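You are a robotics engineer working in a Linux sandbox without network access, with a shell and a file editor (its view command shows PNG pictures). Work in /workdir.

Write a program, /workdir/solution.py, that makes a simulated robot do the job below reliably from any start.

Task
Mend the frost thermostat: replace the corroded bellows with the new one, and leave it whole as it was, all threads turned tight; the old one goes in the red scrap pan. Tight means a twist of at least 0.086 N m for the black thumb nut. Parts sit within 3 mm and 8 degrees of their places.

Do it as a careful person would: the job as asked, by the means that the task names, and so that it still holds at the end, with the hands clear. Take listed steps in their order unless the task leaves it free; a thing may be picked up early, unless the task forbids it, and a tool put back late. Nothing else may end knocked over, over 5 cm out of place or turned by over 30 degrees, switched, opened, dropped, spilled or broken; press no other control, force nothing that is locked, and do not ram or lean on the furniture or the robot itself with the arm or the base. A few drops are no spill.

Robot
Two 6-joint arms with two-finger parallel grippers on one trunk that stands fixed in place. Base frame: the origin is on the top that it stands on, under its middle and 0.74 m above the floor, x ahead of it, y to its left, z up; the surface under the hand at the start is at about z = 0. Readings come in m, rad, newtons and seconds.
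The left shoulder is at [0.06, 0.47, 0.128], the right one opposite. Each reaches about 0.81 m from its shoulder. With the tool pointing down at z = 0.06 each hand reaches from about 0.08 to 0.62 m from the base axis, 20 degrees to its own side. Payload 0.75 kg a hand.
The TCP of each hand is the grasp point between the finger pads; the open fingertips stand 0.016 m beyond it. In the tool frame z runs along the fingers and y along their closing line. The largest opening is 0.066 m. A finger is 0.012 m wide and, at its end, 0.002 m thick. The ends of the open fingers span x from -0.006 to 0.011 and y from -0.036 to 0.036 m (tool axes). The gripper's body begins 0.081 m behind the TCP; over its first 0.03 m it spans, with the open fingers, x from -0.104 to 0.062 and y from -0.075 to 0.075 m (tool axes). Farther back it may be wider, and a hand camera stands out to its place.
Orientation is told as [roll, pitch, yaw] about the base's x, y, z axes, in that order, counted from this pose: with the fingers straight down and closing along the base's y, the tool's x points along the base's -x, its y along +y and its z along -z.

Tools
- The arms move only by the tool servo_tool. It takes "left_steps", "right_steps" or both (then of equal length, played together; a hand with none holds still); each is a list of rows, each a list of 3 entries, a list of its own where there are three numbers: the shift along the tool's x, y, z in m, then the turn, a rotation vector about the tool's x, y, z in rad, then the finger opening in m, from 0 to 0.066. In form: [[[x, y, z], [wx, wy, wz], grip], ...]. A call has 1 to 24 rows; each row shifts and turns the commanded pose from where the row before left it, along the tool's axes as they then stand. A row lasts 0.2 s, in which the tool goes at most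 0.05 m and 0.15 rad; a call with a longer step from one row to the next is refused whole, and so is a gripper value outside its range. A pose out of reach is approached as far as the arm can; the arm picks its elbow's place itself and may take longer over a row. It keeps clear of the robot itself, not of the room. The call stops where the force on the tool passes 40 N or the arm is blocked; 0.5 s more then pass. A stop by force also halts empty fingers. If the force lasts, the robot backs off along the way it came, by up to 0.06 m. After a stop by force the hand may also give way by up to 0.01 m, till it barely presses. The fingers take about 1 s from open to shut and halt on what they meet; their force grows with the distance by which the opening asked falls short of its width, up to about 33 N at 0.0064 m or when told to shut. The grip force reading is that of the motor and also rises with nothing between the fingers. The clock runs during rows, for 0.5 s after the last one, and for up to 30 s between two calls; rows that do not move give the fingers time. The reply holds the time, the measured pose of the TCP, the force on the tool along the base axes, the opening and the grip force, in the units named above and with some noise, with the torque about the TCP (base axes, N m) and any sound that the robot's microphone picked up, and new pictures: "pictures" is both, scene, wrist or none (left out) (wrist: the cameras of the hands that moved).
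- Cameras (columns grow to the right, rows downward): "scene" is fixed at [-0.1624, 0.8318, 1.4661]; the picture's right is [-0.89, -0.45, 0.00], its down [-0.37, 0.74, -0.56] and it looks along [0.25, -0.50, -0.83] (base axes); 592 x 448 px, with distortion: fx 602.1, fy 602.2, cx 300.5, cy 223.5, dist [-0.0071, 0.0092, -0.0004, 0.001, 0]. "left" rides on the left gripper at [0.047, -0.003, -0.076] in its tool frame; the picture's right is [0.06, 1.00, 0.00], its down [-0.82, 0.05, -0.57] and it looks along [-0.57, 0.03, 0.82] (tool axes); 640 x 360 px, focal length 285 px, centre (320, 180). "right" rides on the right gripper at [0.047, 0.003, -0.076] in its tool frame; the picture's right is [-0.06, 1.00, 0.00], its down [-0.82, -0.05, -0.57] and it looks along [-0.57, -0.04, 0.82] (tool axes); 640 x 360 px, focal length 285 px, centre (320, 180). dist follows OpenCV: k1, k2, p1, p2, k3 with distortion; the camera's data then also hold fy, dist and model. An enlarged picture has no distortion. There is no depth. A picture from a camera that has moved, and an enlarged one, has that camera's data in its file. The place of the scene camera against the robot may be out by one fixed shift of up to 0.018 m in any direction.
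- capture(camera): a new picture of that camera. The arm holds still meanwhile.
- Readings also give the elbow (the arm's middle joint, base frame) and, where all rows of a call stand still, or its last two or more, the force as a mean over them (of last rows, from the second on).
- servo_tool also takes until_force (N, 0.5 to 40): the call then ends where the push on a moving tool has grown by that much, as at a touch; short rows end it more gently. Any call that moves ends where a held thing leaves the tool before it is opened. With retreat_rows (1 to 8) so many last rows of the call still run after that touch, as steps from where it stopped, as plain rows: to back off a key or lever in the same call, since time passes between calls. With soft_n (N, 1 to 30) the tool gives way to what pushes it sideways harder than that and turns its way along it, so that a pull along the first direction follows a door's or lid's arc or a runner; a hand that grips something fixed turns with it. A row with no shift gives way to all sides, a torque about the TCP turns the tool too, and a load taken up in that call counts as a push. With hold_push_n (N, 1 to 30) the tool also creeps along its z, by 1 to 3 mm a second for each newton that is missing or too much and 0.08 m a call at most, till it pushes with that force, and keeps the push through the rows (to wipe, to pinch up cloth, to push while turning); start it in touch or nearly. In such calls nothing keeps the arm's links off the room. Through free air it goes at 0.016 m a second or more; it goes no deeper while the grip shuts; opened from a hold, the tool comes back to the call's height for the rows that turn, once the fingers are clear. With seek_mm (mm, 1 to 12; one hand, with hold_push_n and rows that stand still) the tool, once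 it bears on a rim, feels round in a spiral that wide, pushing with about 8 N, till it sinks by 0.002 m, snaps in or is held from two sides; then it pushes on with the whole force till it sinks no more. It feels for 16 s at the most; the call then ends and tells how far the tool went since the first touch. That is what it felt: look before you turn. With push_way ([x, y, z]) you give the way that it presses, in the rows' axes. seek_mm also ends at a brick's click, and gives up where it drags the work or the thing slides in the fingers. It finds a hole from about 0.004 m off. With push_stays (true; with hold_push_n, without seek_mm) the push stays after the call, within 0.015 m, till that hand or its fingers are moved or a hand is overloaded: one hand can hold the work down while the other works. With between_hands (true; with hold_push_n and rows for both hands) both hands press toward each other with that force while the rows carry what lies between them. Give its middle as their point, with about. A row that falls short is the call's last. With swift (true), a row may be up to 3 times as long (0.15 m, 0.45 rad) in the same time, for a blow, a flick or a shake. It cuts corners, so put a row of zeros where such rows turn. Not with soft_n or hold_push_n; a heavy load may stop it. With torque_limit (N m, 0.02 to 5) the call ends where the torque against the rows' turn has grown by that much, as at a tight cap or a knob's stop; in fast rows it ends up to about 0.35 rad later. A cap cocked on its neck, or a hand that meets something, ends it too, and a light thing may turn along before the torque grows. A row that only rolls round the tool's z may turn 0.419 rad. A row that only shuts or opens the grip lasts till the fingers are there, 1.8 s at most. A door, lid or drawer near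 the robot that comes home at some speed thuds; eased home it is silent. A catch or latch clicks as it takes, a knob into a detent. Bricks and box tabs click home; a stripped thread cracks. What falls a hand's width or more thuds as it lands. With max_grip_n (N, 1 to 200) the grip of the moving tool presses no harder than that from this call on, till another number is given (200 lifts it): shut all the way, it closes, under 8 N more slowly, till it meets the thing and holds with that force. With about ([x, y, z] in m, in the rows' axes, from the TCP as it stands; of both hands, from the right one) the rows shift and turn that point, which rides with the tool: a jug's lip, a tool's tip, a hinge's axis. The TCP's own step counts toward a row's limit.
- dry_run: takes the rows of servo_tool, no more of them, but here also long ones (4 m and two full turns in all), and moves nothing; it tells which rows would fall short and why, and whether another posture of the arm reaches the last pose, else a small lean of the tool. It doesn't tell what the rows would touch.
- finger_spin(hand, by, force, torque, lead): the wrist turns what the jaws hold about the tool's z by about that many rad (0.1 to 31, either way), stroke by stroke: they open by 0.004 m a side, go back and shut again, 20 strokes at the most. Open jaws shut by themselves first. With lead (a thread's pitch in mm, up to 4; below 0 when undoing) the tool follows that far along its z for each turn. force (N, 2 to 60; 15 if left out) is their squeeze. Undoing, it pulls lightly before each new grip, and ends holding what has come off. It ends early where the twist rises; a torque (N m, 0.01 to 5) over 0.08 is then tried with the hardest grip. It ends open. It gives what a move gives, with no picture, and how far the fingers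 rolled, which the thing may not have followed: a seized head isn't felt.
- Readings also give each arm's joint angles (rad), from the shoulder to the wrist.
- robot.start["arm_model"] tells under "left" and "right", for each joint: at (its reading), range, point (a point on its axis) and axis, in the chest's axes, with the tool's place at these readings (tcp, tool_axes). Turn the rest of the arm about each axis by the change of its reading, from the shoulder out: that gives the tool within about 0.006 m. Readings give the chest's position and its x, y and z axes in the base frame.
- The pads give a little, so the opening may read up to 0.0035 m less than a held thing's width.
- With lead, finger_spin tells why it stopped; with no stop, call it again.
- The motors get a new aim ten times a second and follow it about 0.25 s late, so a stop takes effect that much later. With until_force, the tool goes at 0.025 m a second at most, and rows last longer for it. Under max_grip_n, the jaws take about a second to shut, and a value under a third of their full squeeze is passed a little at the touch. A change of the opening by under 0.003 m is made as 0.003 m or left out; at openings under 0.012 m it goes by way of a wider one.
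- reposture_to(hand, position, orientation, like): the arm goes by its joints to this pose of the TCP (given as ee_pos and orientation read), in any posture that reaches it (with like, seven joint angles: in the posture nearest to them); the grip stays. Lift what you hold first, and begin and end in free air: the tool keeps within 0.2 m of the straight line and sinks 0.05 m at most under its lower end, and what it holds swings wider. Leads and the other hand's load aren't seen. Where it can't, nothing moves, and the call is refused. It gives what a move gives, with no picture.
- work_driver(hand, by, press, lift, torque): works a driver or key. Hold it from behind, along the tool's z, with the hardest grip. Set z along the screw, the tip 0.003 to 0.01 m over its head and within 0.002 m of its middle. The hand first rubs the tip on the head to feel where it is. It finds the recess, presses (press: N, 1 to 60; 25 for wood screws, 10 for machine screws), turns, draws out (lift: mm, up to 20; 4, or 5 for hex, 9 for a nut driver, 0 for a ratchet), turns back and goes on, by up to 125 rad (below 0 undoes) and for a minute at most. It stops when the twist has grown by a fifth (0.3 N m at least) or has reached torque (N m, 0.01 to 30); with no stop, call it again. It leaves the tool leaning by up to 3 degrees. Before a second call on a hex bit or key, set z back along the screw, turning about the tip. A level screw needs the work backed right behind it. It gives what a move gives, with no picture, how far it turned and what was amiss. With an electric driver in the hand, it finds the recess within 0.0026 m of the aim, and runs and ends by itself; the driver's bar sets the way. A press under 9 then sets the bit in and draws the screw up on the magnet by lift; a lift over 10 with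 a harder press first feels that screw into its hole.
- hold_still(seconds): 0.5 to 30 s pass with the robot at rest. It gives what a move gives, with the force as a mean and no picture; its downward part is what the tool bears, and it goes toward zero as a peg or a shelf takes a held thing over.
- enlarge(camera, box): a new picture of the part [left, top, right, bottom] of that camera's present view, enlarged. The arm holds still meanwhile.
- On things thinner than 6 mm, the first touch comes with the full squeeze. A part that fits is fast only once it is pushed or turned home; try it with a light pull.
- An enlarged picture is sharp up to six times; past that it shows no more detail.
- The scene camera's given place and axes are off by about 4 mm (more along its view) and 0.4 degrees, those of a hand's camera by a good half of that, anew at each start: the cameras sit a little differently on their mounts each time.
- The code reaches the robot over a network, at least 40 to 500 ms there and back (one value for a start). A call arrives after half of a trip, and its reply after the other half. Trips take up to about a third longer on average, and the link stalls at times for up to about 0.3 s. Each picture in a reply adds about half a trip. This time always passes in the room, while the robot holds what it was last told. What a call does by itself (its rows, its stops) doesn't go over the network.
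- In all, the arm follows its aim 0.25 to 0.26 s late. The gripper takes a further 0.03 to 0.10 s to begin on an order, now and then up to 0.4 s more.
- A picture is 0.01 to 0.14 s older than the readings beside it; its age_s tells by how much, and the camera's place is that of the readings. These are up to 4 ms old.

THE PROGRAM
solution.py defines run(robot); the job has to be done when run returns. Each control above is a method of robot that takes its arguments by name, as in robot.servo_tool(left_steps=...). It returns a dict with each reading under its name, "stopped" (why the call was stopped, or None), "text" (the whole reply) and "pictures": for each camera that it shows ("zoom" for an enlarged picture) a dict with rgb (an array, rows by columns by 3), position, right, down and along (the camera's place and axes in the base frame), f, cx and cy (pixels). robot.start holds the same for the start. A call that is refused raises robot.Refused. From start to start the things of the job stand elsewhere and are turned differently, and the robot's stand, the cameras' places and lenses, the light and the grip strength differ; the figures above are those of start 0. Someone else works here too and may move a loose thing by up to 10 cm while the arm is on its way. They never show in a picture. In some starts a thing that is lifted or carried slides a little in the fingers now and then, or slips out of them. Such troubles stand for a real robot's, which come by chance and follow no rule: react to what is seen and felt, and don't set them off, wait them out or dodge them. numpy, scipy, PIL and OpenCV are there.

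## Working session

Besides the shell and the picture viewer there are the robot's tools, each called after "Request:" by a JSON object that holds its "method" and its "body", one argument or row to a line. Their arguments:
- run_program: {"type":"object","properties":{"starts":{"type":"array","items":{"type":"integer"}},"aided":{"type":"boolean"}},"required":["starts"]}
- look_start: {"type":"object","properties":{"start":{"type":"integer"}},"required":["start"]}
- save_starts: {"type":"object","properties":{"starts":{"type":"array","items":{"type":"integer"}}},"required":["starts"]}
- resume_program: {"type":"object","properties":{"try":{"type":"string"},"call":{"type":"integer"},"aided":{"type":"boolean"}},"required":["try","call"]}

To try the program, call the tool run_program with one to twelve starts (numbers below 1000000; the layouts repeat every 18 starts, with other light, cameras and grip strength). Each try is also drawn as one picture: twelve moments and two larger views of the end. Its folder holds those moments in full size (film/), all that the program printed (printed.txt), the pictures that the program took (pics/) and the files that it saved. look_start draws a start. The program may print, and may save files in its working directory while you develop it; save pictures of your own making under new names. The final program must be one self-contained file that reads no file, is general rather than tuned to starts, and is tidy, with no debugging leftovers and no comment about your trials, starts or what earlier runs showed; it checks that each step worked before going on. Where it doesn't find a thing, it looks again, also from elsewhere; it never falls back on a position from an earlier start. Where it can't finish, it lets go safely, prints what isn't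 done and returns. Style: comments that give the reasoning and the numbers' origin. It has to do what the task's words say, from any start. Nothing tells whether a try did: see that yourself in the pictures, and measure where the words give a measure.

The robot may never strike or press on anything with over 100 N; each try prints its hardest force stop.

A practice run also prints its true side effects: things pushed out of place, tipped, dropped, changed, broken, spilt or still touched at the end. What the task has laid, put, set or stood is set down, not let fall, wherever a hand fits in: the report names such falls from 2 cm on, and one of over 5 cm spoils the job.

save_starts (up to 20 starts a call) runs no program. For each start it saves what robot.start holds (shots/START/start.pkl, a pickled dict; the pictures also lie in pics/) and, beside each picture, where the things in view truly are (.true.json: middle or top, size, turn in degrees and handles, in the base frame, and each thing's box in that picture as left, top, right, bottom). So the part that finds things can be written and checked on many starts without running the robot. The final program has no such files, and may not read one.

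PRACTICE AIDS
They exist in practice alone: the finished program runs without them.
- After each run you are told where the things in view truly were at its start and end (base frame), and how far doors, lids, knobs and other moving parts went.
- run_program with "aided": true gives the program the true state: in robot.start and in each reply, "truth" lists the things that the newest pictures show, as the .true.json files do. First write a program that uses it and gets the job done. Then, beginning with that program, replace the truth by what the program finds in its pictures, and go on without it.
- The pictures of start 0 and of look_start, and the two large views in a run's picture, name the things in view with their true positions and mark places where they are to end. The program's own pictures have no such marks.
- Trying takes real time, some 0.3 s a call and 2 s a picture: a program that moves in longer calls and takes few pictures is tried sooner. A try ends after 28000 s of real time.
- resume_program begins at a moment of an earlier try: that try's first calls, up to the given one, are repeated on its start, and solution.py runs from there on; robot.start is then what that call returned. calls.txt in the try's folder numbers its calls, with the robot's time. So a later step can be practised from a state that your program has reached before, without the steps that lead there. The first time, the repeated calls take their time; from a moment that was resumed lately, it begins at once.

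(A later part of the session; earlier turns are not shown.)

```bash
cd /workdir && cat src/30_world.py src/40_plan.py
```

```text
# ---------------------------------------------------------------- what is where

def spread(sideways, up, tilt, turn):
    """Standard deviations (mm, mm, degrees, degrees) as a covariance of the six errors of a pose."""
    return np.diag(np.array([sideways * MM, sideways * MM, up * MM, tilt * DEG, tilt * DEG, turn * DEG]) ** 2)


STANDING, FITTED, RIGID = spread(0, 0.3, 0.15, 0), spread(0.3, 0.3, 0.4, 0.5), spread(0, 0, 0, 0)
# Between flat pads a thing can slide two ways and pivot one way; tool axes, about the pads' middle.
PLAY, PADS = np.diag(np.array([0.5 * MM, 0.12 * MM, 0.5 * MM, 0.25 * DEG, 0.7 * DEG, 0.3 * DEG]) ** 2), shift(2, 0, 11)
# What the models' own faults leave, however many edges are seen. The rims of trays and cards are easily mixed up.
SHARP, ROUGH = spread(0.12, 0.12, 0.15, 0.15), spread(7, 7, 3, 3)

# The hand, in mm along the tool's axes, measured in pictures. A finger widens and thickens from its tip.
TIP, TIP_X = 17, (-2.2, 8.1)
HAND = np.array([(x, y, -86, 16) for x in (-8, 10) for y in np.linspace(-62, 62, 7)]            # rail
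                + [(30, 0, -88, 16), (48, 0, -88, 17)]                                          # camera
                + [(x, y, -124, 30) for x in (-88, -55) for y in (-8, 8)]                       # bracket
                + [(0, 0, z, 38) for z in (-125, -165, -205)]) * MM


def finger(side, opening):
    """Points on the skin of one finger."""
    return np.array([(x, side * (opening / 2 / MM + y), TIP - 72 * part)
                     for part in (0, 0.08, 0.18, 0.3, 0.45, 0.62, 0.8, 1.0, 1.2)
                     for x in np.linspace(TIP_X[0] - 20 * min(part, 1), TIP_X[1] + 25 * min(part, 1), 3)
                     for y in (0, 2 + 20 * part)]) * MM


def spheres(arm, q, opening):
    """The arm at angles q as rows of x, y, z and radius."""
    T, joints, _ = arm.kin.chain(q + arm.offset)
    skin = np.vstack([finger(side, opening) for side in (-1, 1)])
    links = np.vstack([np.linspace(joints[1], joints[2], 6), np.linspace(joints[2], joints[4], 7)[1:]])
    return np.vstack([np.c_[apply(T, skin), np.zeros(len(skin))], np.c_[apply(T, HAND[:, :3]), HAND[:, 3]],
                      np.c_[links, [0.06] + [0.045] * 4 + [0.06] + [0.045] * 6]])


def apart(balls, others):
    """The least gap between two arms' spheres, less a margin; the fingers are better known than the rest."""
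    radii = balls[:, 3:] + others[:, 3]
    return (cdist(balls[:, :3], others[:, :3]) - radii - np.where(radii > 0, 12, 5) * MM).min()


class Thing:
    """Something that stands on the table or rides on its parent, which is another thing or an arm."""

    def __init__(self, name, solids=(), grip=None, margin=0.0, clear=0, is_round=False, look_alike=360):
        self.name, self.solids, self.grip, self.margin, self.is_round = name, solids, grip, margin * MM, is_round
        self.parent, self.local, self.loose = None, None, True
        self.clear, self.look_alike = clear, look_alike
        if solids:
            self.skin = np.vstack([solid.outline(np.array([0, 0, 9.0]), 8 * MM)[:, :3] for solid in solids])
            self.size, self.extent = np.ptp(self.skin[:, :2], axis=0).max(), np.linalg.norm(self.skin, axis=1).max()

    @property
    def T(self):
        return self.local if self.parent is None else self.parent.T @ self.local

    @property
    def root(self):
        """The thing or arm that carries it all."""
        return self if self.parent is None else getattr(self.parent, "root", self.parent)

    def correct(self, error):
        if self.local is not None:
            self.local = twisted(self.local, error)


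class World:
    """Keeps the poses of arms, cameras and things in one Kalman filter.

    The hands' readings are some degrees off, so what counts is a thing's pose against the hand, and
    each picture corrects both.
    """

    def __init__(self, robot, things):
        start = robot.start
        self.robot, self.all_things = robot, things
        self.arms = [Arm(robot, name, start, start["arm_model"][name]) for name in ("left", "right")]
        self.scene = Thing("scene")
        for arm, other in zip(self.arms, self.arms[::-1]):
            arm.other, arm.camera = other, Thing(arm.name)
        self.nodes = self.arms + [arm.camera for arm in self.arms] + [self.scene] + things
        self.P = np.zeros((6 * len(self.nodes),) * 2)
        # The doubts of cameras and joints follow what the robot's description says of their errors.
        self.put(self.scene, None, Picture(start["pictures"]["scene"]).told, spread(10, 10, 0.4, 0.4))
        for arm in self.arms:
            self.put(arm.camera, arm, inv(arm.T) @ Picture(start["pictures"][arm.name]).told, spread(2, 3.5, 0.25, 0.25))
            self.loosen(arm, np.diag(np.array([0.6, 0.6, 0.6, 1.8, 1.8, 1.8]) * DEG) ** 2)

    @property
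    def things(self):
        return [thing for thing in self.all_things if thing.root in self.arms or thing.root.local is not None]

    def family(self, thing):
        return [thing] + [member for child in self.all_things if child.parent is thing for member in self.family(child)]

    def slot(self, node):
        return slice(6 * self.nodes.index(node), 6 * self.nodes.index(node) + 6)

    def loosen(self, node, doubt):
        self.P[self.slot(node), self.slot(node)] += doubt

    def put(self, thing, parent, local, doubt):
        thing.parent, thing.local = parent, local
        self.P[self.slot(thing)] = self.P[:, self.slot(thing)] = 0
        self.loosen(thing, doubt)

    def slope(self, node):
        """How the errors of all poses and joints add up to a twist of this node along its own axes."""
        slope = np.zeros((6, len(self.P)))
        if node in self.arms:
            T, J = node.kin.jacobian(node.q + node.offset)
            slope[:, self.slot(node)] = block_diag(T[:3, :3].T, T[:3, :3].T) @ J
            return slope
        slope[:, self.slot(node)] = np.eye(6)
        return slope if node.parent is None else slope + adjoint(inv(node.local)) @ self.slope(node.parent)

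    def picture(self, camera, zoom_on=None):
        """A new picture with the arms masked out; enlarged on the given points, if any."""
        C, arm = inv(camera.T), camera.parent
        if zoom_on is None:
            picture = Picture(self.robot.capture(camera=camera.name)["pictures"][camera.name])
        else:
            whole = Picture(self.robot.start["pictures"][camera.name])
            at = whole.pixels(apply(C, zoom_on))
            half = whole.size / 2 * np.clip(((np.ptp(at, axis=0) + 40) / whole.size).max(), 0.3, 0.99)
            middle = np.clip((at.min(0) + at.max(0)) / 2, half, whole.size - half)
            window = [int(edge) for edge in np.r_[middle - half, middle + half]]
            picture = Picture(self.robot.enlarge(camera=camera.name, box=window)["pictures"]["zoom"])
        picture.camera = camera
        for other in self.arms:
            hulls = [apply(other.T, finger(side, other.width)[:, None] + CUBE * [2.5, 1.5, 2] * MM).reshape(-1, 3) for side in (-1, 1)]
            if other is not arm:
                hulls += [ball[:3] + CUBE * (0.8 * ball[3] + 5 * MM) for ball in spheres(other, other.q, other.width) if ball[3]]
            for hull in hulls:
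                if apply(C, hull)[:, 2].min() > 0:
                    picture.hide(apply(C, hull))
        if arm:
            # The gears give with posture and load, so the joints' offsets wander as the arm moves.
            turned = np.abs(arm.q - arm.seen_at)
            wander = 0.02 + 0.06 * min(norm(turned[:5]), 1) + 0.08 * np.minimum(10 * turned, 1) * [0.3, 0.3, 0.3, 1, 1, 1.5]
            self.loosen(arm, np.diag(wander * DEG) ** 2)
            arm.seen_at = arm.q
        return picture

    def observe(self, picture, group, need=0.6, unseen=0.3):
        """Fit a group of things to the picture, and learn from it if they agree well enough. Returns how well each does."""
        camera, others = picture.camera, [thing for thing in self.things if thing not in group]
        for again in (True, False):
            C = camera.T
            G = np.vstack([self.slope(thing) - adjoint(inv(thing.T) @ C) @ self.slope(camera) for thing in group])
            # Distance is judged by size, and sizes are known to some thousandths.
            depth = np.concatenate([np.r_[0.004 * (inv(thing.T) @ C)[:3, 3], 0, 0, 0] for thing in group])
            doubt = G @ self.P @ G.T + np.outer(depth, depth) + block_diag(*[ROUGH if thing.margin else SHARP for thing in group])
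            twist, information, shares = track(picture, [(thing.solids, inv(C) @ thing.T) for thing in group + others], len(group), doubt, unseen)
            if shares[-1] < need:
                return shares
            gain = self.P @ G.T
            for node, error in zip(self.nodes, (gain @ np.linalg.solve(doubt, twist)).reshape(-1, 6)):
                node.correct(error)
            # A large correction is only roughly linear: fit once more from there.
            if not again or norm(twist[:3]) < 4 * MM and norm(twist[3:6]) < 2 * DEG:
                self.P -= gain @ np.linalg.solve(np.eye(len(doubt)) + information @ doubt, information) @ gain.T
                self.P = (self.P + self.P.T) / 2
                return shares

    def candidates(self, thing, pictures, centre, radius, height=0.0, allowed=lambda places: True):
        """Where the colours of these pictures together would have a thing stand, as (fit, pose)."""
        shapes = [(member.solids, self.within(thing, member)) for member in self.family(thing)]
        size = np.ptp(np.vstack([apply(T, member.skin) for member, (_, T) in zip(self.family(thing), shapes)])[:, :2], axis=0).max()
        views = [(picture, picture.camera.T) for picture in pictures]
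        return vote(views, shapes, size, centre, radius, height, 1 if thing.is_round else 24, allowed)

    def within(self, thing, member):
        return np.eye(4) if member is thing else self.within(thing, member.parent) @ member.local

    def locate(self, thing, pictures, centre, radius, height=0.0, need=0.72):
        """Search the pictures for a thing that stands upright within radius of centre."""
        before, doubt, trials = (thing.parent, thing.local), STANDING + spread(0.05 * thing.size / MM, 0.4 * height / MM, 0, 4), []
        for picture in pictures:
            for fit, T in self.candidates(thing, [picture], centre, radius, height):
                # Colours tell little of which way round a box stands; its edges do.
                for turn in range(0, 360, thing.look_alike) if fit > 0.4 else ():
                    self.put(thing, None, T @ flat(0, 0, turn * DEG), doubt)
                    trials.append((self.observe(picture, self.family(thing), need=2)[-1], fit, thing.local, picture))
        share, _, T, picture = max(trials, key=lambda trial: trial[0] + 0.2 * trial[1], default=(0,) * 4)
        if share > need:
            self.put(thing, None, T, doubt + spread(25, 0, 0, 4))
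            if self.observe(picture, self.family(thing))[-1] > 0.6:
                return True
        self.put(thing, *before, doubt)
        return False


# ---------------------------------------------------------------- where a hand can go

def hand_turn(azimuth, tilt):
    """The camera looks towards azimuth; a positive tilt points the fingers that way too."""
    return rot([0, 0, azimuth]) @ rot([0, -tilt, 0]) @ FINGERS_DOWN


class Grip:
    """How a part is taken by two sides: the fingertips end `low` mm above its origin and come from `rise` mm higher."""

    def __init__(self, width, low, rise, force, azimuths=range(0, 360, 15), tilts=(0, 12, 24, 36, -12), places=(0,), pad=2.5):
        self.width, self.rise, self.force, self.poses = width * MM, rise, force, []
        self.opening = min((width + 15) * MM, OPEN)
        for azimuth in azimuths:
            for tilt in tilts:
                for x in places:
                    R = hand_turn(azimuth * DEG, tilt * DEG)
                    place = [x, 0, 0] - R @ [pad, 0, 11]
                    place[2] = low - min(R[2] @ [corner, 0, TIP] for corner in TIP_X)
                    # An upright hand in the middle of the part holds it best.
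                    self.poses.append(((tilt / 30) ** 2 + ((x - places[0]) / 15) ** 2, pose(R, place * MM)))


class Planner(World):
    def __init__(self, robot, things):
        super().__init__(robot, things)
        for arm in self.arms:
            # An idle hand waits beside its own foot, higher than anything on the table. From there it can look all round.
            x, y, _ = arm.kin.points[1]
            arm.lookouts = [arm.reach(pose(hand_turn(-np.sign(y) * azimuth * DEG, tilt * DEG), (x + 0.14, y - np.sign(y) * 0.13, 0.33)))
                            for azimuth, tilt in ((75, 15), (80, 36), (30, 30), (80, -5), (125, 25))]
            arm.rest = arm.lookouts[0]
            arm.resting = spheres(arm, arm.rest, OPEN)

    def gaps(self, arm, angles, opening, loaded=False, planning=False):
        """The arm's least gap at any of these angles: to the table, to the other arm and to each thing, less their margins.

        A plan may count on the other arm going to rest first, unless that holds something.
        """
        balls = [spheres(arm, q, opening) for q in angles]
        for thing in self.things:
            if loaded and thing.root is arm:
                skin = apply(inv(arm.T) @ thing.T, thing.skin)
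                balls += [np.c_[apply(arm.kin.forward(q + arm.offset), skin), np.zeros(len(skin))] for q in angles]
        balls = np.vstack(balls)
        centres, radii = balls[:, :3], balls[:, 3]
        other = arm.other.resting if planning and arm.other.opening > 0 else spheres(arm.other, arm.other.q, arm.other.width)
        gaps = [(centres[:, 2] - radii).min(), apart(balls, other)]
        for thing in self.things:
            local = apply(inv(thing.T), centres)
            near = (np.linalg.norm(local, axis=1) - radii < thing.extent + 0.04) & (thing.root is not arm)
            gaps.append(min((solid.distance(local[near]) - radii[near]).min(initial=1) for solid in thing.solids) - thing.margin
                        if near.any() else 1)
        return np.array(gaps)

    def strain(self, arm, T, opening, rise):
        """How awkward it is to come down on pose T from `rise` mm above: about 0 to 3, or inf if it cannot be done."""
        angles = [arm.reach(raised(T, rise))]
        angles += [None if angles[0] is None else arm.reach(T)]
        if angles[1] is None or abs(angles[0][5] - angles[1][5]) > 1:
            return np.inf
        gaps = self.gaps(arm, angles + [np.mean(angles, 0)], opening, planning=True)
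        if gaps.min() < 0:
            return np.inf
        stretch, q = norm(arm.kin.to_wrist(raised(T, rise))), angles[1]
        return (0.7 * (np.maximum(1 - gaps / (15 * MM), 0) ** 2).sum() + (max(stretch - 0.5, 0) / 0.1) ** 3
                + 0.3 * q[3] ** 2 + (q[5] / 3) ** 4 + 0.03 * q[5] ** 2 + 2 * max(0.9 - q[4], 0))

    def holds(self, thing, grip, arms=None):
        """The workable ways to take a thing where it is, best first, as (cost, arm, hand pose on the thing)."""
        ways = [(cost + self.strain(arm, thing.T @ G, grip.opening, grip.rise), arm, G)
                for arm in arms or self.arms for cost, G in grip.poses]
        return sorted((way for way in ways if way[0] < np.inf), key=lambda way: way[0])

    def two_holds(self, lower, upper, grip):
        """The best way to hold the lower thing with one hand and then bring the other down on the upper: arm and both poses."""
        best = (np.inf,)
        for arm in self.arms:
            seconds = [(cost, G, np.vstack([spheres(second, second.reach(raised(upper.T @ G, mm)), grip.opening) for mm in (0, grip.rise)]))
                       for cost, second, G in self.holds(upper, grip, [arm.other])]
            for first_cost, _, H in self.holds(lower, lower.grip, [arm]):
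                first = spheres(arm, arm.reach(lower.T @ H), lower.grip.width)
                for cost, G, balls in seconds:
                    room = apart(balls, first) if first_cost + cost < best[0] else 0
                    if room > 0:
                        best = min(best, (first_cost + cost + 3 * max(1 - room / (12 * MM), 0) ** 2, arm, H, G), key=lambda way: way[0])
        if best[0] == np.inf:
            raise Trouble("the two hands cannot both get at the %s" % lower.root.name)
        return best[1:]

    def roll_range(self, arm, T, opening):
        """The longest clear stretch of the last joint's turn (clockwise) with the hand upright at T, as its two ends."""
        q = arm.reach(T)
        best, run = [], []
        for roll in np.linspace(*(arm.kin.limits[5] + [0.25, -0.25]), 35) if q is not None else ():
            clear = self.gaps(arm, [np.r_[q[:5], arm.kin.roll_sign * roll]], opening, planning=True).min() >= 0
            run = run + [roll] if clear else []
            best = max(best, run, key=len)
        return (best[0], best[-1]) if best else (0.0, 0.0)

    def best_goal(self, arm, thing, G, goals):
        """The cost and the pose of the best of these goals for a thing that is held by G."""
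        return min(((self.strain(arm, goal @ G, thing.grip.opening, thing.grip.rise), goal) for goal in goals), key=lambda way: way[0])

    def free_spots(self, thing, near):
        """Places on the bare table for a thing, nearest first, with room for fingers round it."""
        standing = [other for other in self.things if other.root not in self.arms and other is not thing]
        # Only between things that stand on the table is it certain that there is table.
        feet = [apply(other.T, other.skin)[:, :2] for other in standing if other.parent is None]
        hull = cv2.convexHull(np.float32(np.vstack(feet + [arm.kin.points[1, :2] + 0.07 * CUBE[:, :2] for arm in self.arms])))
        line = np.arange(-0.36, 0.361, 0.015)
        spots = np.stack(np.meshgrid(line, line), -1).reshape(-1, 2)
        spots = spots[np.argsort(np.hypot(*spots.T))] + near
        skin = thing.skin[::1 + len(thing.skin) // 60] * [1, 1, 0] + [0, 0, 5 * MM]
        for spot in spots:
            for turn in (0,) if thing.is_round else (0, 45, -45, 90, -90):
                T = flat(*spot, yaw_of(thing.T) + turn * DEG)
                points = apply(T, skin)
                if (cv2.pointPolygonTest(hull, tuple(spot), True) > 0.25 * thing.size
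                        and all(norm(spot - arm.kin.points[1, :2]) > 0.14 + thing.size / 2 for arm in self.arms)
                        and all(solid.distance(apply(inv(other.T), points)).min() > 0.03 + other.margin
                                for other in standing if norm(other.T[:2, 3] - spot) < other.extent + thing.size + 0.05
                                for solid in other.solids)):
                    yield T

    def route(self, arm, goal):
        """Angles that lead up, across and down to the goal angles, as low as is clear: what slips then falls least."""
        def at_level(q, level):
            T = arm.kin.forward(q + arm.offset)
            T[2, 3] = max(T[2, 3], level)
            way = arm.kin.to_wrist(T)
            T[:2, 3] -= way[:2] * max(0, 1 - np.sqrt(max(STRETCH ** 2 - way[2] ** 2, 0)) / norm(way[:2]))
            return arm.angles_for(T, q)

        def gaps(*stations):
            angles = [q for a, b in zip(stations, stations[1:])
                      for q in np.linspace(a, b, 2 + int((np.abs(b - a) * [30, 30, 25, 12, 12, 7]).max()))]
            return self.gaps(arm, angles, max(arm.width, arm.opening), True)

        # Margins already cover the tall things; over the rest keep room for the sag of the arm.
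        tight = np.minimum(np.minimum(gaps(arm.q, arm.q), gaps(goal, goal)), 0) - 1 * MM
        roomy = np.where([0, 1] + [thing.margin > 5 * MM for thing in self.things], tight, 13 * MM)
        for detour in (False, True):
            for level in (0, 0.05, 0.07, 0.09, 0.11, 0.135, 0.16, 0.2, 0.25, 0.32):
                a, b = at_level(arm.q, level), at_level(goal, level)
                if (gaps(arm.q, a) < tight).any() or (gaps(b, goal) < tight).any():
                    continue
                middles = [[], [np.r_[a[:5], b[5]]], [np.r_[b[:5], a[5]]]]
                if detour:
                    middles = [[np.r_[(part * arm.rest + (1 - part) * q)[:5], roll] for q in (a, b)]
                               for part in (0.25, 0.6, 1.0) for roll in ((a[5] + b[5]) / 2, a[5], b[5])]
                for middle in middles:
                    if (gaps(a, *middle, b) >= roomy).all():
                        stations = [a] + middle + [b]
                        return [q for q, before in zip(stations, [arm.q] + stations) if min(norm(q - before), norm(q - goal)) > 0.02] + [goal]
        raise Trouble("there is no clear way for the %s arm" % arm.name)

    def viewpoints(self, arm, point, distance):
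        """Angles from which the hand's camera has the point well in view, beyond the fingers; best first."""
        views = []
        for tilt in (0, 20, 40):
            for azimuth in range(0, 360, 30):
                R = hand_turn(azimuth * DEG, tilt * DEG)
                T = pose(R, point - R @ (arm.camera.local[:3, 3] + distance * rot([0, -16 * DEG, 0])[:, 2]))
                views.append((self.strain(arm, T, OPEN, 1) + tilt / 30, T))
        return [(cost, T) for cost, T in sorted(views, key=lambda view: view[0]) if cost < np.inf]
```

```bash
cd /workdir && cat src/50_skills.py
```

```text
# ---------------------------------------------------------------- looking, taking and putting

class Lost(Trouble):
    """A thing is not where it was thought to be."""

    def __init__(self, thing):
        super().__init__("the %s is not where it was" % thing.name)
        self.thing = thing


class Worker(Planner):
    landmark = None      # a thing whose many edges help any picture that shows it

    def load(self, arm):
        return next((thing for thing in self.all_things if thing.parent is arm), None)

    def stand(self, thing, doubt, height=0.0):
        """Take a thing to stand upright under where it was last known."""
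        self.put(thing, None, flat(*thing.T[:2, 3], yaw_of(thing.T), height), STANDING + doubt)

    def check_hold(self, arm):
        thing = self.load(arm)
        if thing and arm.width < thing.grip.width - 4 * MM:
            self.stand(thing, spread(20, 0, 0, 20))
            raise Lost(thing)

    def travel(self, arm, angles, opening=None):
        if angles is None:
            raise Trouble("the %s arm cannot reach that far" % arm.name)
        arm.opening = arm.opening if opening is None else opening
        for _ in range(3):
            stopped = arm.stride(*self.route(arm, angles), speed=0.12 if self.load(arm) else 0.2, dwell=2)
            self.check_hold(arm)
            if not stopped:
                if np.abs(arm.q - angles).max() < 3 * DEG:
                    return
                arm.resync()
        raise Trouble("the %s arm is held up on its way" % arm.name)

    def retire(self, arm):
        if arm.opening > 0 and np.abs(arm.q - arm.rest).max() > 4 * DEG:
            self.travel(arm, arm.rest)

    def rise(self, arm, mm, speed=0.03):
        start = arm.T
        arm.stride(*[arm.angles_for(raised(start, part)) for part in np.linspace(0, mm, 2 + int(abs(mm) / 25))[1:]], speed=speed, dwell=2)
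        self.check_hold(arm)

    def play_of(self, thing):
        A = adjoint(inv(thing.local) @ PADS)
        return A @ PLAY @ A.T

    def look(self, arm, thing, zoom_on=None):
        """Look at a thing with all that it is part of, and at what the hand holds."""
        picture, root, load = self.picture(arm.camera, zoom_on), thing.root, self.load(arm)
        for other in self.things:
            if other.parent is None and other.loose:
                self.loosen(other, spread(0.3, 0, 0, 0.3))
        if load:
            self.loosen(load, 0.2 * self.play_of(load))
            self.confirm(picture, load, 40 * self.play_of(load))
        if root is not self.landmark:
            self.observe(picture, self.family(self.landmark), 0.65)
        if root is not arm and not self.confirm(picture, root, spread(6, 0, 0, 5)):
            raise Lost(root)
        return picture

    def confirm(self, picture, thing, slack):
        """Does the picture fit with the thing being where it was thought to be, or within slack of that?"""
        if self.observe(picture, self.family(thing), unseen=0.8)[-1] > 0.6:
            return True
        self.loosen(thing, slack)
        return self.observe(picture, self.family(thing), unseen=0.8)[-1] > 0.6

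    def bring_camera(self, point, distance, arms):
        """Move the empty hand that can do so best to where it sees a point. Returns that arm, if there is one."""
        views = [(cost, arm, T) for arm in arms if arm.opening > 0 for cost, T in self.viewpoints(arm, point, distance)[:1]]
        if not views:
            return None
        _, arm, T = min(views, key=lambda view: view[0])
        self.retire(arm.other)
        self.travel(arm, arm.reach(T), OPEN)
        return arm

    def search(self, thing, centre, radius, height=0.0):
        """Look for a thing from where the cameras are, and then from other places."""
        def cameras():
            yield min((arm.camera for arm in self.arms), key=lambda camera: norm(camera.T[:2, 3] - centre))
            for ring in (0, 0.6 * radius):
                for bearing in np.arange(0, 2 * np.pi, np.pi / 3) if ring else (0,):
                    arm = self.bring_camera(np.r_[centre + ring * np.array([np.cos(bearing), np.sin(bearing)]), 0], 0.26, self.arms)
                    if arm:
                        yield arm.camera
                yield self.scene
        for camera in cameras():
            if self.locate(thing, [self.picture(camera)], centre, radius, height):
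                return
        raise Trouble("the %s is not to be found" % thing.name)

    def hover(self, arm, thing, G, grip):
        """Bring the open hand over the place where it will hold a thing."""
        self.retire(arm.other)
        for _ in range(4):
            self.travel(arm, arm.reach(raised(thing.T @ G, grip.rise)), grip.opening)
            self.look(arm, thing)
            off = gap(arm.T, raised(thing.T @ G, grip.rise))
            print("   hover", off[:3] / MM, off[3:] / DEG, arm.ease / DEG)  # DEV
            if norm(off[:3]) < 6 * MM and norm(off[3:]) < 3 * DEG:
                return

    def reach_round(self, arm, thing, G, grip):
        self.hover(arm, thing, G, grip)
        arm.settle(raised(thing.T @ G, grip.rise), 1.2, 2)
        arm.stride(*[arm.angles_for(raised(thing.T @ G, mm)) for mm in (grip.rise / 2, 2)], speed=0.04)
        arm.settle(thing.T @ G, 0.8, 3, free=False)

    def shut_on(self, arm, thing, grip):
        arm.hold = grip
        arm.grip(0, max_grip_n=grip.force)
        self.loosen(thing.root, spread(0.7, 0, 0, 1))
        if abs(arm.width - grip.width) > 3 * MM:
            raise Lost(thing.root)

    def leave(self, arm):
        """Open the hand and draw it up and off."""
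        arm.opening = arm.hold.opening
        arm.push([0, 0, 0])
        self.rise(arm, arm.hold.rise, 0.06)

    def take(self, arm, thing):
        """From now on the thing rides with the hand; the fingers have centred it and set it square between them."""
        held = inv(arm.T) @ thing.T
        closing = held[1, :3]
        square = closing * [1, 1, 0] / norm(closing[:2]) if thing.is_round else np.round(closing)
        held[:3, :3], held[1, 3] = held[:3, :3] @ rot(np.cross(square, closing)), 0
        self.put(thing, arm, held, RIGID)
        self.loosen(thing, 2 * self.play_of(thing))

    def pick(self, thing, goals=None):
        """Lift a thing in the way that suits it best, and suits one of the goals too if that can be."""
        ways = self.holds(thing, thing.grip)
        if not ways:
            raise Trouble("no hand can get at the %s" % thing.name)
        best = (np.inf, *ways[0][1:])
        for cost, arm, G in ways if goals else ():
            if cost < best[0] - 0.3:
                best = min(best, (cost + self.best_goal(arm, thing, G, goals)[0], arm, G), key=lambda way: way[0])
        _, arm, G = best
        self.reach_round(arm, thing, G, thing.grip)
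        self.shut_on(arm, thing, thing.grip)
        height = 15 if thing.parent is None else thing.clear
        self.take(arm, thing)
        self.rise(arm, height)

    def fetch(self, thing, goal):
        """Get a thing into a hand that can take it to the goal. Returns that arm, and the goal as it is best turned."""
        goals = self.turns(thing, goal)
        for _ in range(3):
            if thing.parent not in self.arms:
                self.pick(thing, goals)
            arm = thing.parent
            cost, goal = self.best_goal(arm, thing, inv(thing.local), goals)
            if cost < np.inf:
                return arm, goal
            self.park(arm, goal[:2, 3])      # for the other hand, or for another hold
        raise Trouble("no hand can take the %s to its place" % thing.name)

    def lower(self, arm, goal, depth):
        """Lower the held thing towards so many mm above a goal; the soft joints give where it is borne sooner.

        Returns how many mm above the goal it has got to.
        """
        thing = self.load(arm)
        start = (thing.T - goal)[2, 3] / MM
        heights = np.linspace(start, depth, 2 + int(abs(start - depth) / 20))[1:]
        arm.stride(*[arm.angles_for(raised(goal @ inv(thing.local), mm)) for mm in heights], speed=0.025, free=False)
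        self.check_hold(arm)
        print("     lower", start, depth, "->", (inv(goal) @ thing.T)[:3, 3] / MM, rotvec((inv(goal) @ thing.T)[:3, :3]) / DEG, "F", arm.force)  # DEV
        return (thing.T - goal)[2, 3] / MM

    def set_down(self, arm, goal):
        """Stand the held thing on the table or in a tray."""
        thing = self.load(arm)
        self.travel(arm, arm.reach(raised(goal @ inv(thing.local), 18)))
        self.look(arm, thing)
        self.lower(arm, goal, -5)
        self.stand(thing, spread(2, 1, 0, 2), goal[2, 3])
        self.leave(arm)
        self.look(arm, thing)

    def turns(self, thing, goal):
        return [goal @ flat(0, 0, turn * DEG) for turn in (range(0, 360, 30) if thing.is_round else (0,))]

    def parking(self, arm, thing, G, near):
        """A free spot close by where this hand can put the thing down."""
        best = (np.inf, None)
        for spot in self.free_spots(thing, near):
            distance = norm(spot[:2, 3] - near) / 0.04
            if distance > best[0] - 0.3:
                break
            if norm(arm.kin.to_wrist(raised(spot @ G, thing.grip.rise))) < STRETCH:
                cost, goal = self.best_goal(arm, thing, G, self.turns(thing, spot)[::3])
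                best = min(best, (cost + distance, goal), key=lambda way: way[0])
        if best[0] == np.inf:
            raise Trouble("there is no room to put down the %s" % thing.name)
        return best[1]

    def attempt(self, step):
        """Do a step. Where it goes wrong, let go of what is fixed, find what is lost and take it up from there."""
        for tries_left in range(5, -1, -1):
            try:
                return step()
            except Trouble as trouble:
                print("   TROUBLE", trouble)  # DEV
                for arm in sorted(self.arms, key=lambda arm: -arm.T[2, 3]):
                    if arm.opening == 0 and not self.load(arm):
                        self.leave(arm)
                if not tries_left:
                    raise
                if isinstance(trouble, Lost):
                    self.search(trouble.thing, trouble.thing.T[:2, 3], 0.14, max(trouble.thing.T[2, 3], 0))

    def park(self, arm, near):
        thing = self.load(arm)
        self.set_down(arm, self.parking(arm, thing, inv(thing.local), near))
```

```bash
cd /workdir && cat src/60_job.py
```

```text
# ---------------------------------------------------------------- the job

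TURN = 2 * np.pi
FLAT = TURN / 8          # the nut grips like an octagon; after whole eighths the fingers land on flats again
SPINDLE_GRIP = Grip(4.6, 28.3, 25, 200, tilts=(0, 15, 30, 45, -15, -30))


class Job(Worker):
    def __init__(self, robot):
        self.plate = self.landmark = Thing("thermostat", PLATE, look_alike=180)
        self.old = Thing("corroded bellows", OLD_BELLOWS, Grip(36.8, 7, 45, 15), clear=42, is_round=True)
        self.new = Thing("new bellows", NEW_BELLOWS, self.old.grip, clear=42, is_round=True)
        self.bridge = Thing("bridge", BRIDGE, Grip(23.2, 8.5, 35, 200, (90, 270), (0, 12, 24, -12)), clear=24)
        self.nuts = [Thing("thumb nut", NUT, Grip(14.2, 2.2, 30, 200, tilts=(0,), pad=0), clear=16, is_round=True) for _ in STUDS]
        self.cover = Thing("cover", COVER, Grip(55.3, 25, 62, 200, (0, 180), (0, 15, 30, 45, -15, -30), (6, -6, 18, -18, 30, 42)), clear=66)
        self.knob = Thing("knob", KNOB, Grip(31, 5, 30, 200, tilts=(0, 12, 24, 36, 46, -12, -24)), clear=20, is_round=True)
        self.tray, self.pan = Thing("spares tray", SPARES_TRAY, margin=4, look_alike=90), Thing("scrap pan", SCRAP_PAN, margin=4, look_alike=90)
        self.leaflet, card = Thing("leaflet", PROP, margin=15), Thing("card", CARD, margin=15)
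        foot, post = Thing("post's foot", POST_FOOT, margin=10), Thing("post", POST, margin=10)
        self.homes = {self.old: shift(AXIS, 0, 11), self.bridge: shift(AXIS, 0, 33), self.cover: shift(0, 0, 10), self.knob: shift(AXIS, 0, 58)}
        self.homes.update({nut: shift(x, 0, 41) for nut, x in zip(self.nuts, STUDS)})
        super().__init__(robot, [self.plate, *self.homes, self.new, self.tray, self.pan, self.leaflet, card, foot, post])
        for part, home in self.homes.items():
            self.put(part, self.plate, home, FITTED)
        self.homes[self.new] = self.homes[self.old]
        self.turns_up = {nut: 0.0 for nut in self.nuts}
        self.put(card, self.leaflet, CARD_PLACE, RIGID)
        self.put(foot, None, np.eye(4), RIGID)
        self.put(post, foot, POST_PLACE, RIGID)
        foot.loose = False

    @property
    def middle(self):
        return self.plate.T[:2, 3]

    # ---- finding the things

    def survey(self):
        for arm in self.arms:
            # Back along its own length the arm meets nothing, wherever the things stand.
            arm.stride(np.r_[arm.q[0], arm.rest[1:5], arm.q[5]], arm.rest, speed=0.15)
        wanted, scene, evidence = (self.plate, self.tray, self.pan), self.picture(self.scene), 0
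        for station in range(len(self.arms[0].lookouts)):
            for arm in self.arms if station else ():
                arm.stride(arm.lookouts[station])
            pictures = [scene] + [self.picture(arm.camera) for arm in self.arms]
            for thing in wanted:
                if thing.local is not None or self.locate(thing, pictures[station > 0:], np.array([0.15, 0]), 0.55):
                    for picture in pictures[station > 0:]:
                        self.observe(picture, self.family(thing), 0.72)
            evidence = self.find_leaflet(pictures, evidence)
            if all(thing.local is not None for thing in wanted):
                break
        for thing in wanted:
            if thing.local is None:
                self.search(thing, np.array([0.2, 0]), 0.35)

    def find_leaflet(self, pictures, evidence):
        def faces_robot(places):
            return np.cos(np.arctan2(places[:, 1], places[:, 0] - 0.1) - places[:, 2] - np.pi / 2) > 0.6

        fit, T = self.candidates(self.leaflet, pictures, np.array([0.15, 0]), 0.7, allowed=faces_robot)[0]
        if fit > max(evidence, 0.4):
            self.put(self.leaflet, None, T, STANDING + spread(15, 0, 0, 3))
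            for picture in pictures:
                self.observe(picture, self.family(self.leaflet))
        return max(fit, evidence)

    def inspect(self):
        """See the things from close by. Views from unlike sides show how each camera and each joint is off."""
        for arm in self.arms:
            self.retire(arm.other)
            seen = []

            def novelty(T):
                return min((norm(gap(S, T)[3:]) + 3 * norm((S - T)[:3, 2]) for S in seen), default=0)

            for _ in range(3):
                views = self.viewpoints(arm, apply(self.plate.T, [0, 0, 0.05]), 0.19)
                if views:
                    seen.append(min(views, key=lambda view: view[0] - novelty(view[1]))[1])
                    self.travel(arm, arm.reach(seen[-1]), OPEN)
                    self.look(arm, self.plate)
        self.bring_camera(self.tray.T[:3, 3], 0.24, self.arms)
        self.search(self.new, self.tray.T[:2, 3], 0.08, TRAY_FLOOR * MM)

    # ---- push fits

    def hold_cover_and(self, thing, grip):
        """One hand on the cover and the other on a part above it. Returns the arms in that order."""
        first, H, G = self.two_holds(self.cover, thing, grip)
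        for arm, part, hold, its_grip in ((first, self.cover, H, self.cover.grip), (first.other, thing, G, grip)):
            self.reach_round(arm, part, hold, its_grip)
            self.shut_on(arm, part, its_grip)
        return first, first.other

    def pull_off(self, arm, thing):
        """The thermostat stands loose, so the other hand presses down a little harder than this one pulls."""
        holder = arm.other
        self.take(arm, thing)
        angles, holder_angles, start, arm.heard = arm.q, holder.q, (arm.T - holder.T)[2, 3], []
        for force in range(6, 27, 4):        # friction adds some 7 N to the reading, and at 40 N the robot stops
            stopped = holder.push([0, 0, -min(force + 4, 25)], holder_angles) or arm.push([0, 0, force], angles)
            print("   pull", force, arm.force, holder.force, ((arm.T - holder.T)[2, 3] - start) / MM, arm.width, holder.width)  # DEV
            free = "pop" in str(arm.heard) or (arm.T - holder.T)[2, 3] - start > 2.5 * MM
            if free or stopped:
                break
        arm.push([0, 0, 0])
        holder.push([0, 0, 0])
        if free:
            return
        self.put(thing, self.plate, self.homes[thing], FITTED)
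        raise Trouble("the %s does not come off" % thing.name)

    def take_off_knob(self):
        if self.knob.parent is self.plate:
            holder, arm = self.hold_cover_and(self.knob, self.knob.grip)
            self.pull_off(arm, self.knob)
            self.rise(arm, self.knob.clear)
        self.lay_aside(self.knob)
        for arm in self.arms:
            if arm.opening == 0:
                self.leave(arm)

    def take_off_cover(self):
        if self.cover.parent is self.plate:
            arm, holder = self.hold_cover_and(self.bridge, SPINDLE_GRIP)
            self.pull_off(arm, self.cover)
            self.leave(holder)
            self.retire(holder)
            self.rise(arm, self.cover.clear - (self.cover.T - self.plate.T @ self.homes[self.cover])[2, 3] / MM)
        self.lay_aside(self.cover)

    def lay_aside(self, thing):
        if thing.parent is self.plate:
            self.pick(thing)
        if thing.parent in self.arms:
            self.park(thing.parent, thing.T[:2, 3])

    # ---- threads

    def nut_hold(self, arm, nut, T, roll):
        """The hand's pose on a nut at T when the last joint is at roll."""
        q = arm.kin.solve(T @ nut.grip.poses[0][1])
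        return inv(T) @ arm.kin.forward(np.r_[q[:5], arm.kin.roll_sign * roll + arm.offset[5]])

    def strokes(self, nut, T, arms):
        """The arm that can best turn a nut at T, and between which angles of its last joint."""
        ways = []
        for arm in arms:
            cost, G = min(((self.strain(arm, T @ G, nut.grip.opening, nut.grip.rise), G) for _, G in nut.grip.poses), key=lambda way: way[0])
            low, high = self.roll_range(arm, T @ G, nut.grip.opening)
            half = (high - low) // FLAT * FLAT / 2
            ways.append((cost + 3 / (half + 1e-9), arm, (low + high) / 2 - half, (low + high) / 2 + half))
        cost, arm, low, high = min(ways, key=lambda way: way[0])
        if cost > 20:
            raise Trouble("there is no room to turn the %s" % nut.name)
        return arm, low, high

    def twist(self, arm, nut, angle, press, **options):
        """One stroke, clockwise if positive. The press keeps the thermostat from turning along. Tells if the nut stuck."""
        arm.push([0, 0, -press])
        before = arm.roll_angle
        stuck = arm.roll(angle, **options)
        self.turns_up[nut] -= (arm.roll_angle - before) / TURN
        print("   stroke %.2f" % self.turns_up[nut], arm.force, arm.torque, (inv(nut.T) @ arm.T)[:3, 3] / MM, "%.4f" % arm.width)  # DEV
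        self.put(nut, self.plate, raised(self.homes[nut], np.clip(self.turns_up[nut], 0, THREAD) * PITCH / MM), FITTED)
        self.loosen(self.plate, spread(1.5, 0, 0, 6 if stuck else 2))
        return bool(stuck)

    def regrip(self, arm, nut, roll):
        """Open the fingers, roll back, and shut them on the nut again with the hand over its axis."""
        arm.opening = 0.025
        arm.push([0, 0, 0])
        arm.roll(roll - arm.roll_angle, 0.4)
        self.look(arm, nut)
        arm.settle(nut.T @ self.nut_hold(arm, nut, nut.T, arm.roll_angle), 0.5, 3, free=False)
        self.shut_on(arm, nut, nut.grip)

    def comes_away(self, arm, thing, mm):
        """Lift a part so many mm and see whether the thermostat stays behind. If not, lower it again."""
        arm.push([0, 0, 0])
        self.look(arm, thing)
        start, place, standing = arm.T, thing.local, self.plate.T
        self.take(arm, thing)
        arm.settle(raised(start, mm), 1.5, 3, free=False)
        # The picture is fitted from both guesses: that the thermostat hangs from the hand, and that it stands.
        picture, fits = self.picture(arm.camera), []
        for T in (arm.T @ inv(start) @ standing, standing):
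            self.put(self.plate, None, T, spread(2, 1, 2, 2))
            fits.append((self.observe(picture, self.family(self.plate), need=2)[-1], T))
        self.put(self.plate, None, max(fits, key=lambda fit: fit[0])[1], spread(2, 1, 2, 2))
        self.observe(picture, self.family(self.plate), 0.5)
        parted = (inv(self.plate.T) @ thing.T - place)[2, 3] / MM
        print("   lift %.2f %.2f" % (fits[0][0], fits[1][0]), parted, (arm.T - start)[2, 3] / MM)  # DEV
        self.put(self.plate, None, standing, STANDING + spread(2, 0, 0, 2))
        if parted > mm / 2:
            return True
        self.put(thing, self.plate, place, FITTED)
        arm.settle(start, 1, 3, free=False)
        return False

    def unscrew(self, nut):
        if nut.parent is self.plate:
            arm, low, high = self.strokes(nut, nut.T, self.arms)
            self.hover(arm, nut, self.nut_hold(arm, nut, nut.T, max(low, high - np.pi)), nut.grip)
            self.reach_round(arm, nut, self.nut_hold(arm, nut, nut.T, high), nut.grip)
            self.shut_on(arm, nut, nut.grip)
            while self.turns_up[nut] < THREAD + 3:
                # The thread has to end in the middle of a stroke: a nut that is let go on the stud's tip catches again.
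                stroke, to_go = high - low, (THREAD - self.turns_up[nut]) * TURN
                if 0.6 * stroke < to_go < 1.4 * stroke:
                    stroke = max(round((to_go - stroke / 2) / FLAT), 1) * FLAT
                if self.turns_up[nut] < 0.1:
                    self.twist(arm, nut, -stroke, 15)
                elif self.twist(arm, nut, -stroke, 6, torque_limit=0.15):
                    raise Trouble("the %s sticks" % nut.name)
                if self.turns_up[nut] > THREAD and self.comes_away(arm, nut, 12):
                    break
                self.regrip(arm, nut, high)
            else:
                raise Trouble("the %s does not come off" % nut.name)
        self.lay_aside(nut)

    # ---- the bellows

    def scrap_old(self):
        arm, goal = self.fetch(self.old, self.pan.T @ shift(z=TRAY_FLOOR))
        in_pan = inv(self.pan.T) @ goal
        self.travel(arm, arm.reach(raised(goal @ inv(self.old.local), 45)))
        self.look(arm, self.pan)
        self.set_down(arm, self.pan.T @ in_pan)

    # ---- putting it together

    def align(self, arm, thing, home):
        """Bring a part over its place on the plate, going by pictures that show both."""
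        def target():
            return raised(self.plate.T @ home @ inv(thing.local), thing.clear)

        def edges_in_view(T):
            shapes = [(part.solids, inv(T @ arm.camera.local) @ part.T) for part in self.family(self.plate)]
            return sum(len(picture.edges(shapes + [(thing.solids, inv(arm.camera.local) @ thing.local)], i)[0]) for i in range(len(shapes)))

        # The part hides much of the plate, so look first from the side that shows most for the least way.
        self.retire(arm.other)
        picture, frame, views = self.look(arm, thing), flat(0, 0, yaw_of(target())), []
        for aside in [(0, 0), (-15, 0), (-30, 0), (40, 0), (0, 35), (0, -35), (0, 65), (0, -65)]:
            T = pose(None, (frame @ shift(*aside))[:3, 3]) @ target()
            if arm.reach(T) is not None and self.gaps(arm, [arm.reach(T)], arm.width, True).min() > 0:
                views.append((edges_in_view(T) / (1 + norm(aside) / 60), T))
                print("     view", aside, edges_in_view(T))  # DEV
        self.travel(arm, arm.reach(max(views, key=lambda view: view[0], default=(0, target()))[1]))
        self.look(arm, self.plate)
        if norm(gap(arm.T, target())[:2]) > 8 * MM:
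            self.travel(arm, arm.reach(target()))
        arm.settle(target(), 1.0, 3)
        self.look(arm, self.plate)

    def above(self, thing):
        """How many mm a part is above its place."""
        return (inv(self.plate.T) @ thing.T - self.homes[thing])[2, 3] / MM

    def insert(self, thing, entry):
        """Start a part on its studs, seat or spindle, which it meets `entry` mm above its place. Returns the arm and that place."""
        arm, goal = self.fetch(thing, self.plate.T @ self.homes[thing])
        home = inv(self.plate.T) @ goal
        self.align(arm, thing, home)
        for miss in range(9):
            # The holes leave about 1.3 mm of play. After a miss, try a little further out each time, all round.
            aside = flat(0, 0, 2.4 * miss) @ shift(0.2 * miss) @ flat(0, 0, -2.4 * miss)
            arm.come_down(raised(self.plate.T @ home @ aside @ inv(thing.local), entry + 3), 0.6)
            arm.go_on(self.above(thing) - entry + 6)
            self.check_hold(arm)
            self.look(arm, self.plate)
            print("   insert", (inv(self.plate.T @ home) @ thing.T)[:3, 3] / MM, rotvec((inv(self.plate.T @ home) @ thing.T)[:3, :3]) / DEG, "F", arm.force)  # DEV
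            if self.above(thing) < entry - 1.5:
                return arm, home
            self.rise(arm, 5)
        self.rise(arm, thing.clear - self.above(thing))
        self.park(arm, self.middle)
        raise Trouble("the %s does not go on" % thing.name)

    def seat(self, thing, entry):
        arm, home = self.insert(thing, entry)
        arm.go_on(self.above(thing) + 4)
        print("   seated", self.above(thing), arm.force)  # DEV
        self.put(thing, self.plate, home, FITTED)
        self.leave(arm)
        self.look(arm, thing)

    def screw_on(self, nut):
        while nut.parent is not self.plate:
            arm, _ = self.insert(nut, 8)
            self.turns_up[nut] = THREAD
            _, low, high = self.strokes(nut, nut.T, [arm])
            self.put(nut, self.plate, inv(self.plate.T) @ nut.T, FITTED)
            self.twist(arm, nut, (high - arm.roll_angle) // FLAT * FLAT, 6, torque_limit=0.12)
            self.comes_away(arm, nut, 10)
        arm, low, high = self.strokes(nut, nut.T, self.arms)
        stops = 0
        while stops < 2:
            if self.turns_up[nut] < -1:
                raise Trouble("the %s does not get tight" % nut.name)
            if stops == 0 and (self.turns_up[nut] > 0.3 or arm.roll_angle > high - FLAT):
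                self.regrip(arm, nut, low)
            if self.turns_up[nut] > 0.3:
                stroke = min(high - low, np.ceil((self.turns_up[nut] - 0.3) * TURN / FLAT) * FLAT)
                if self.twist(arm, nut, stroke, 6, torque_limit=0.12):
                    raise Trouble("the %s sticks" % nut.name)
            else:
                stops = stops + 1 if self.twist(arm, nut, FLAT * 0.9, 12, step=1.8 * DEG, torque_limit=0.14) else 0
        self.put(nut, self.plate, self.homes[nut], FITTED)
        self.leave(arm)
        self.look(arm, nut)

    def press_on(self, thing, entry):
        arm, home = self.insert(thing, entry)
        arm.go_on(self.above(thing) + 2)
        angles, arm.heard = arm.q, []
        for force in range(6, 33, 5):
            stopped = arm.push([0, 0, -force], angles)
            print("   press", force, self.above(thing), arm.force, arm.heard)  # DEV
            if arm.heard or stopped:
                break
        self.put(thing, self.plate, home, FITTED)
        self.leave(arm)
        self.look(arm, thing)

    def steps(self):
        return [("find the things", self.survey), ("see them from close by", self.inspect),
                ("take off the knob", self.take_off_knob), ("take off the cover", self.take_off_cover),
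                ("undo one nut", lambda: self.unscrew(self.nuts[0])), ("undo the other nut", lambda: self.unscrew(self.nuts[1])),
                ("take off the bridge", lambda: self.lay_aside(self.bridge)), ("put the old bellows in the pan", self.scrap_old),
                ("seat the new bellows", lambda: self.seat(self.new, 7)), ("put the bridge back", lambda: self.seat(self.bridge, 15)),
                ("screw on one nut", lambda: self.screw_on(self.nuts[0])), ("screw on the other nut", lambda: self.screw_on(self.nuts[1])),
                ("put the cover back", lambda: self.press_on(self.cover, 11)), ("put the knob back", lambda: self.press_on(self.knob, 10))]


def run(robot):
    job = Job(robot)
    for what, step in job.steps():
        step()
```

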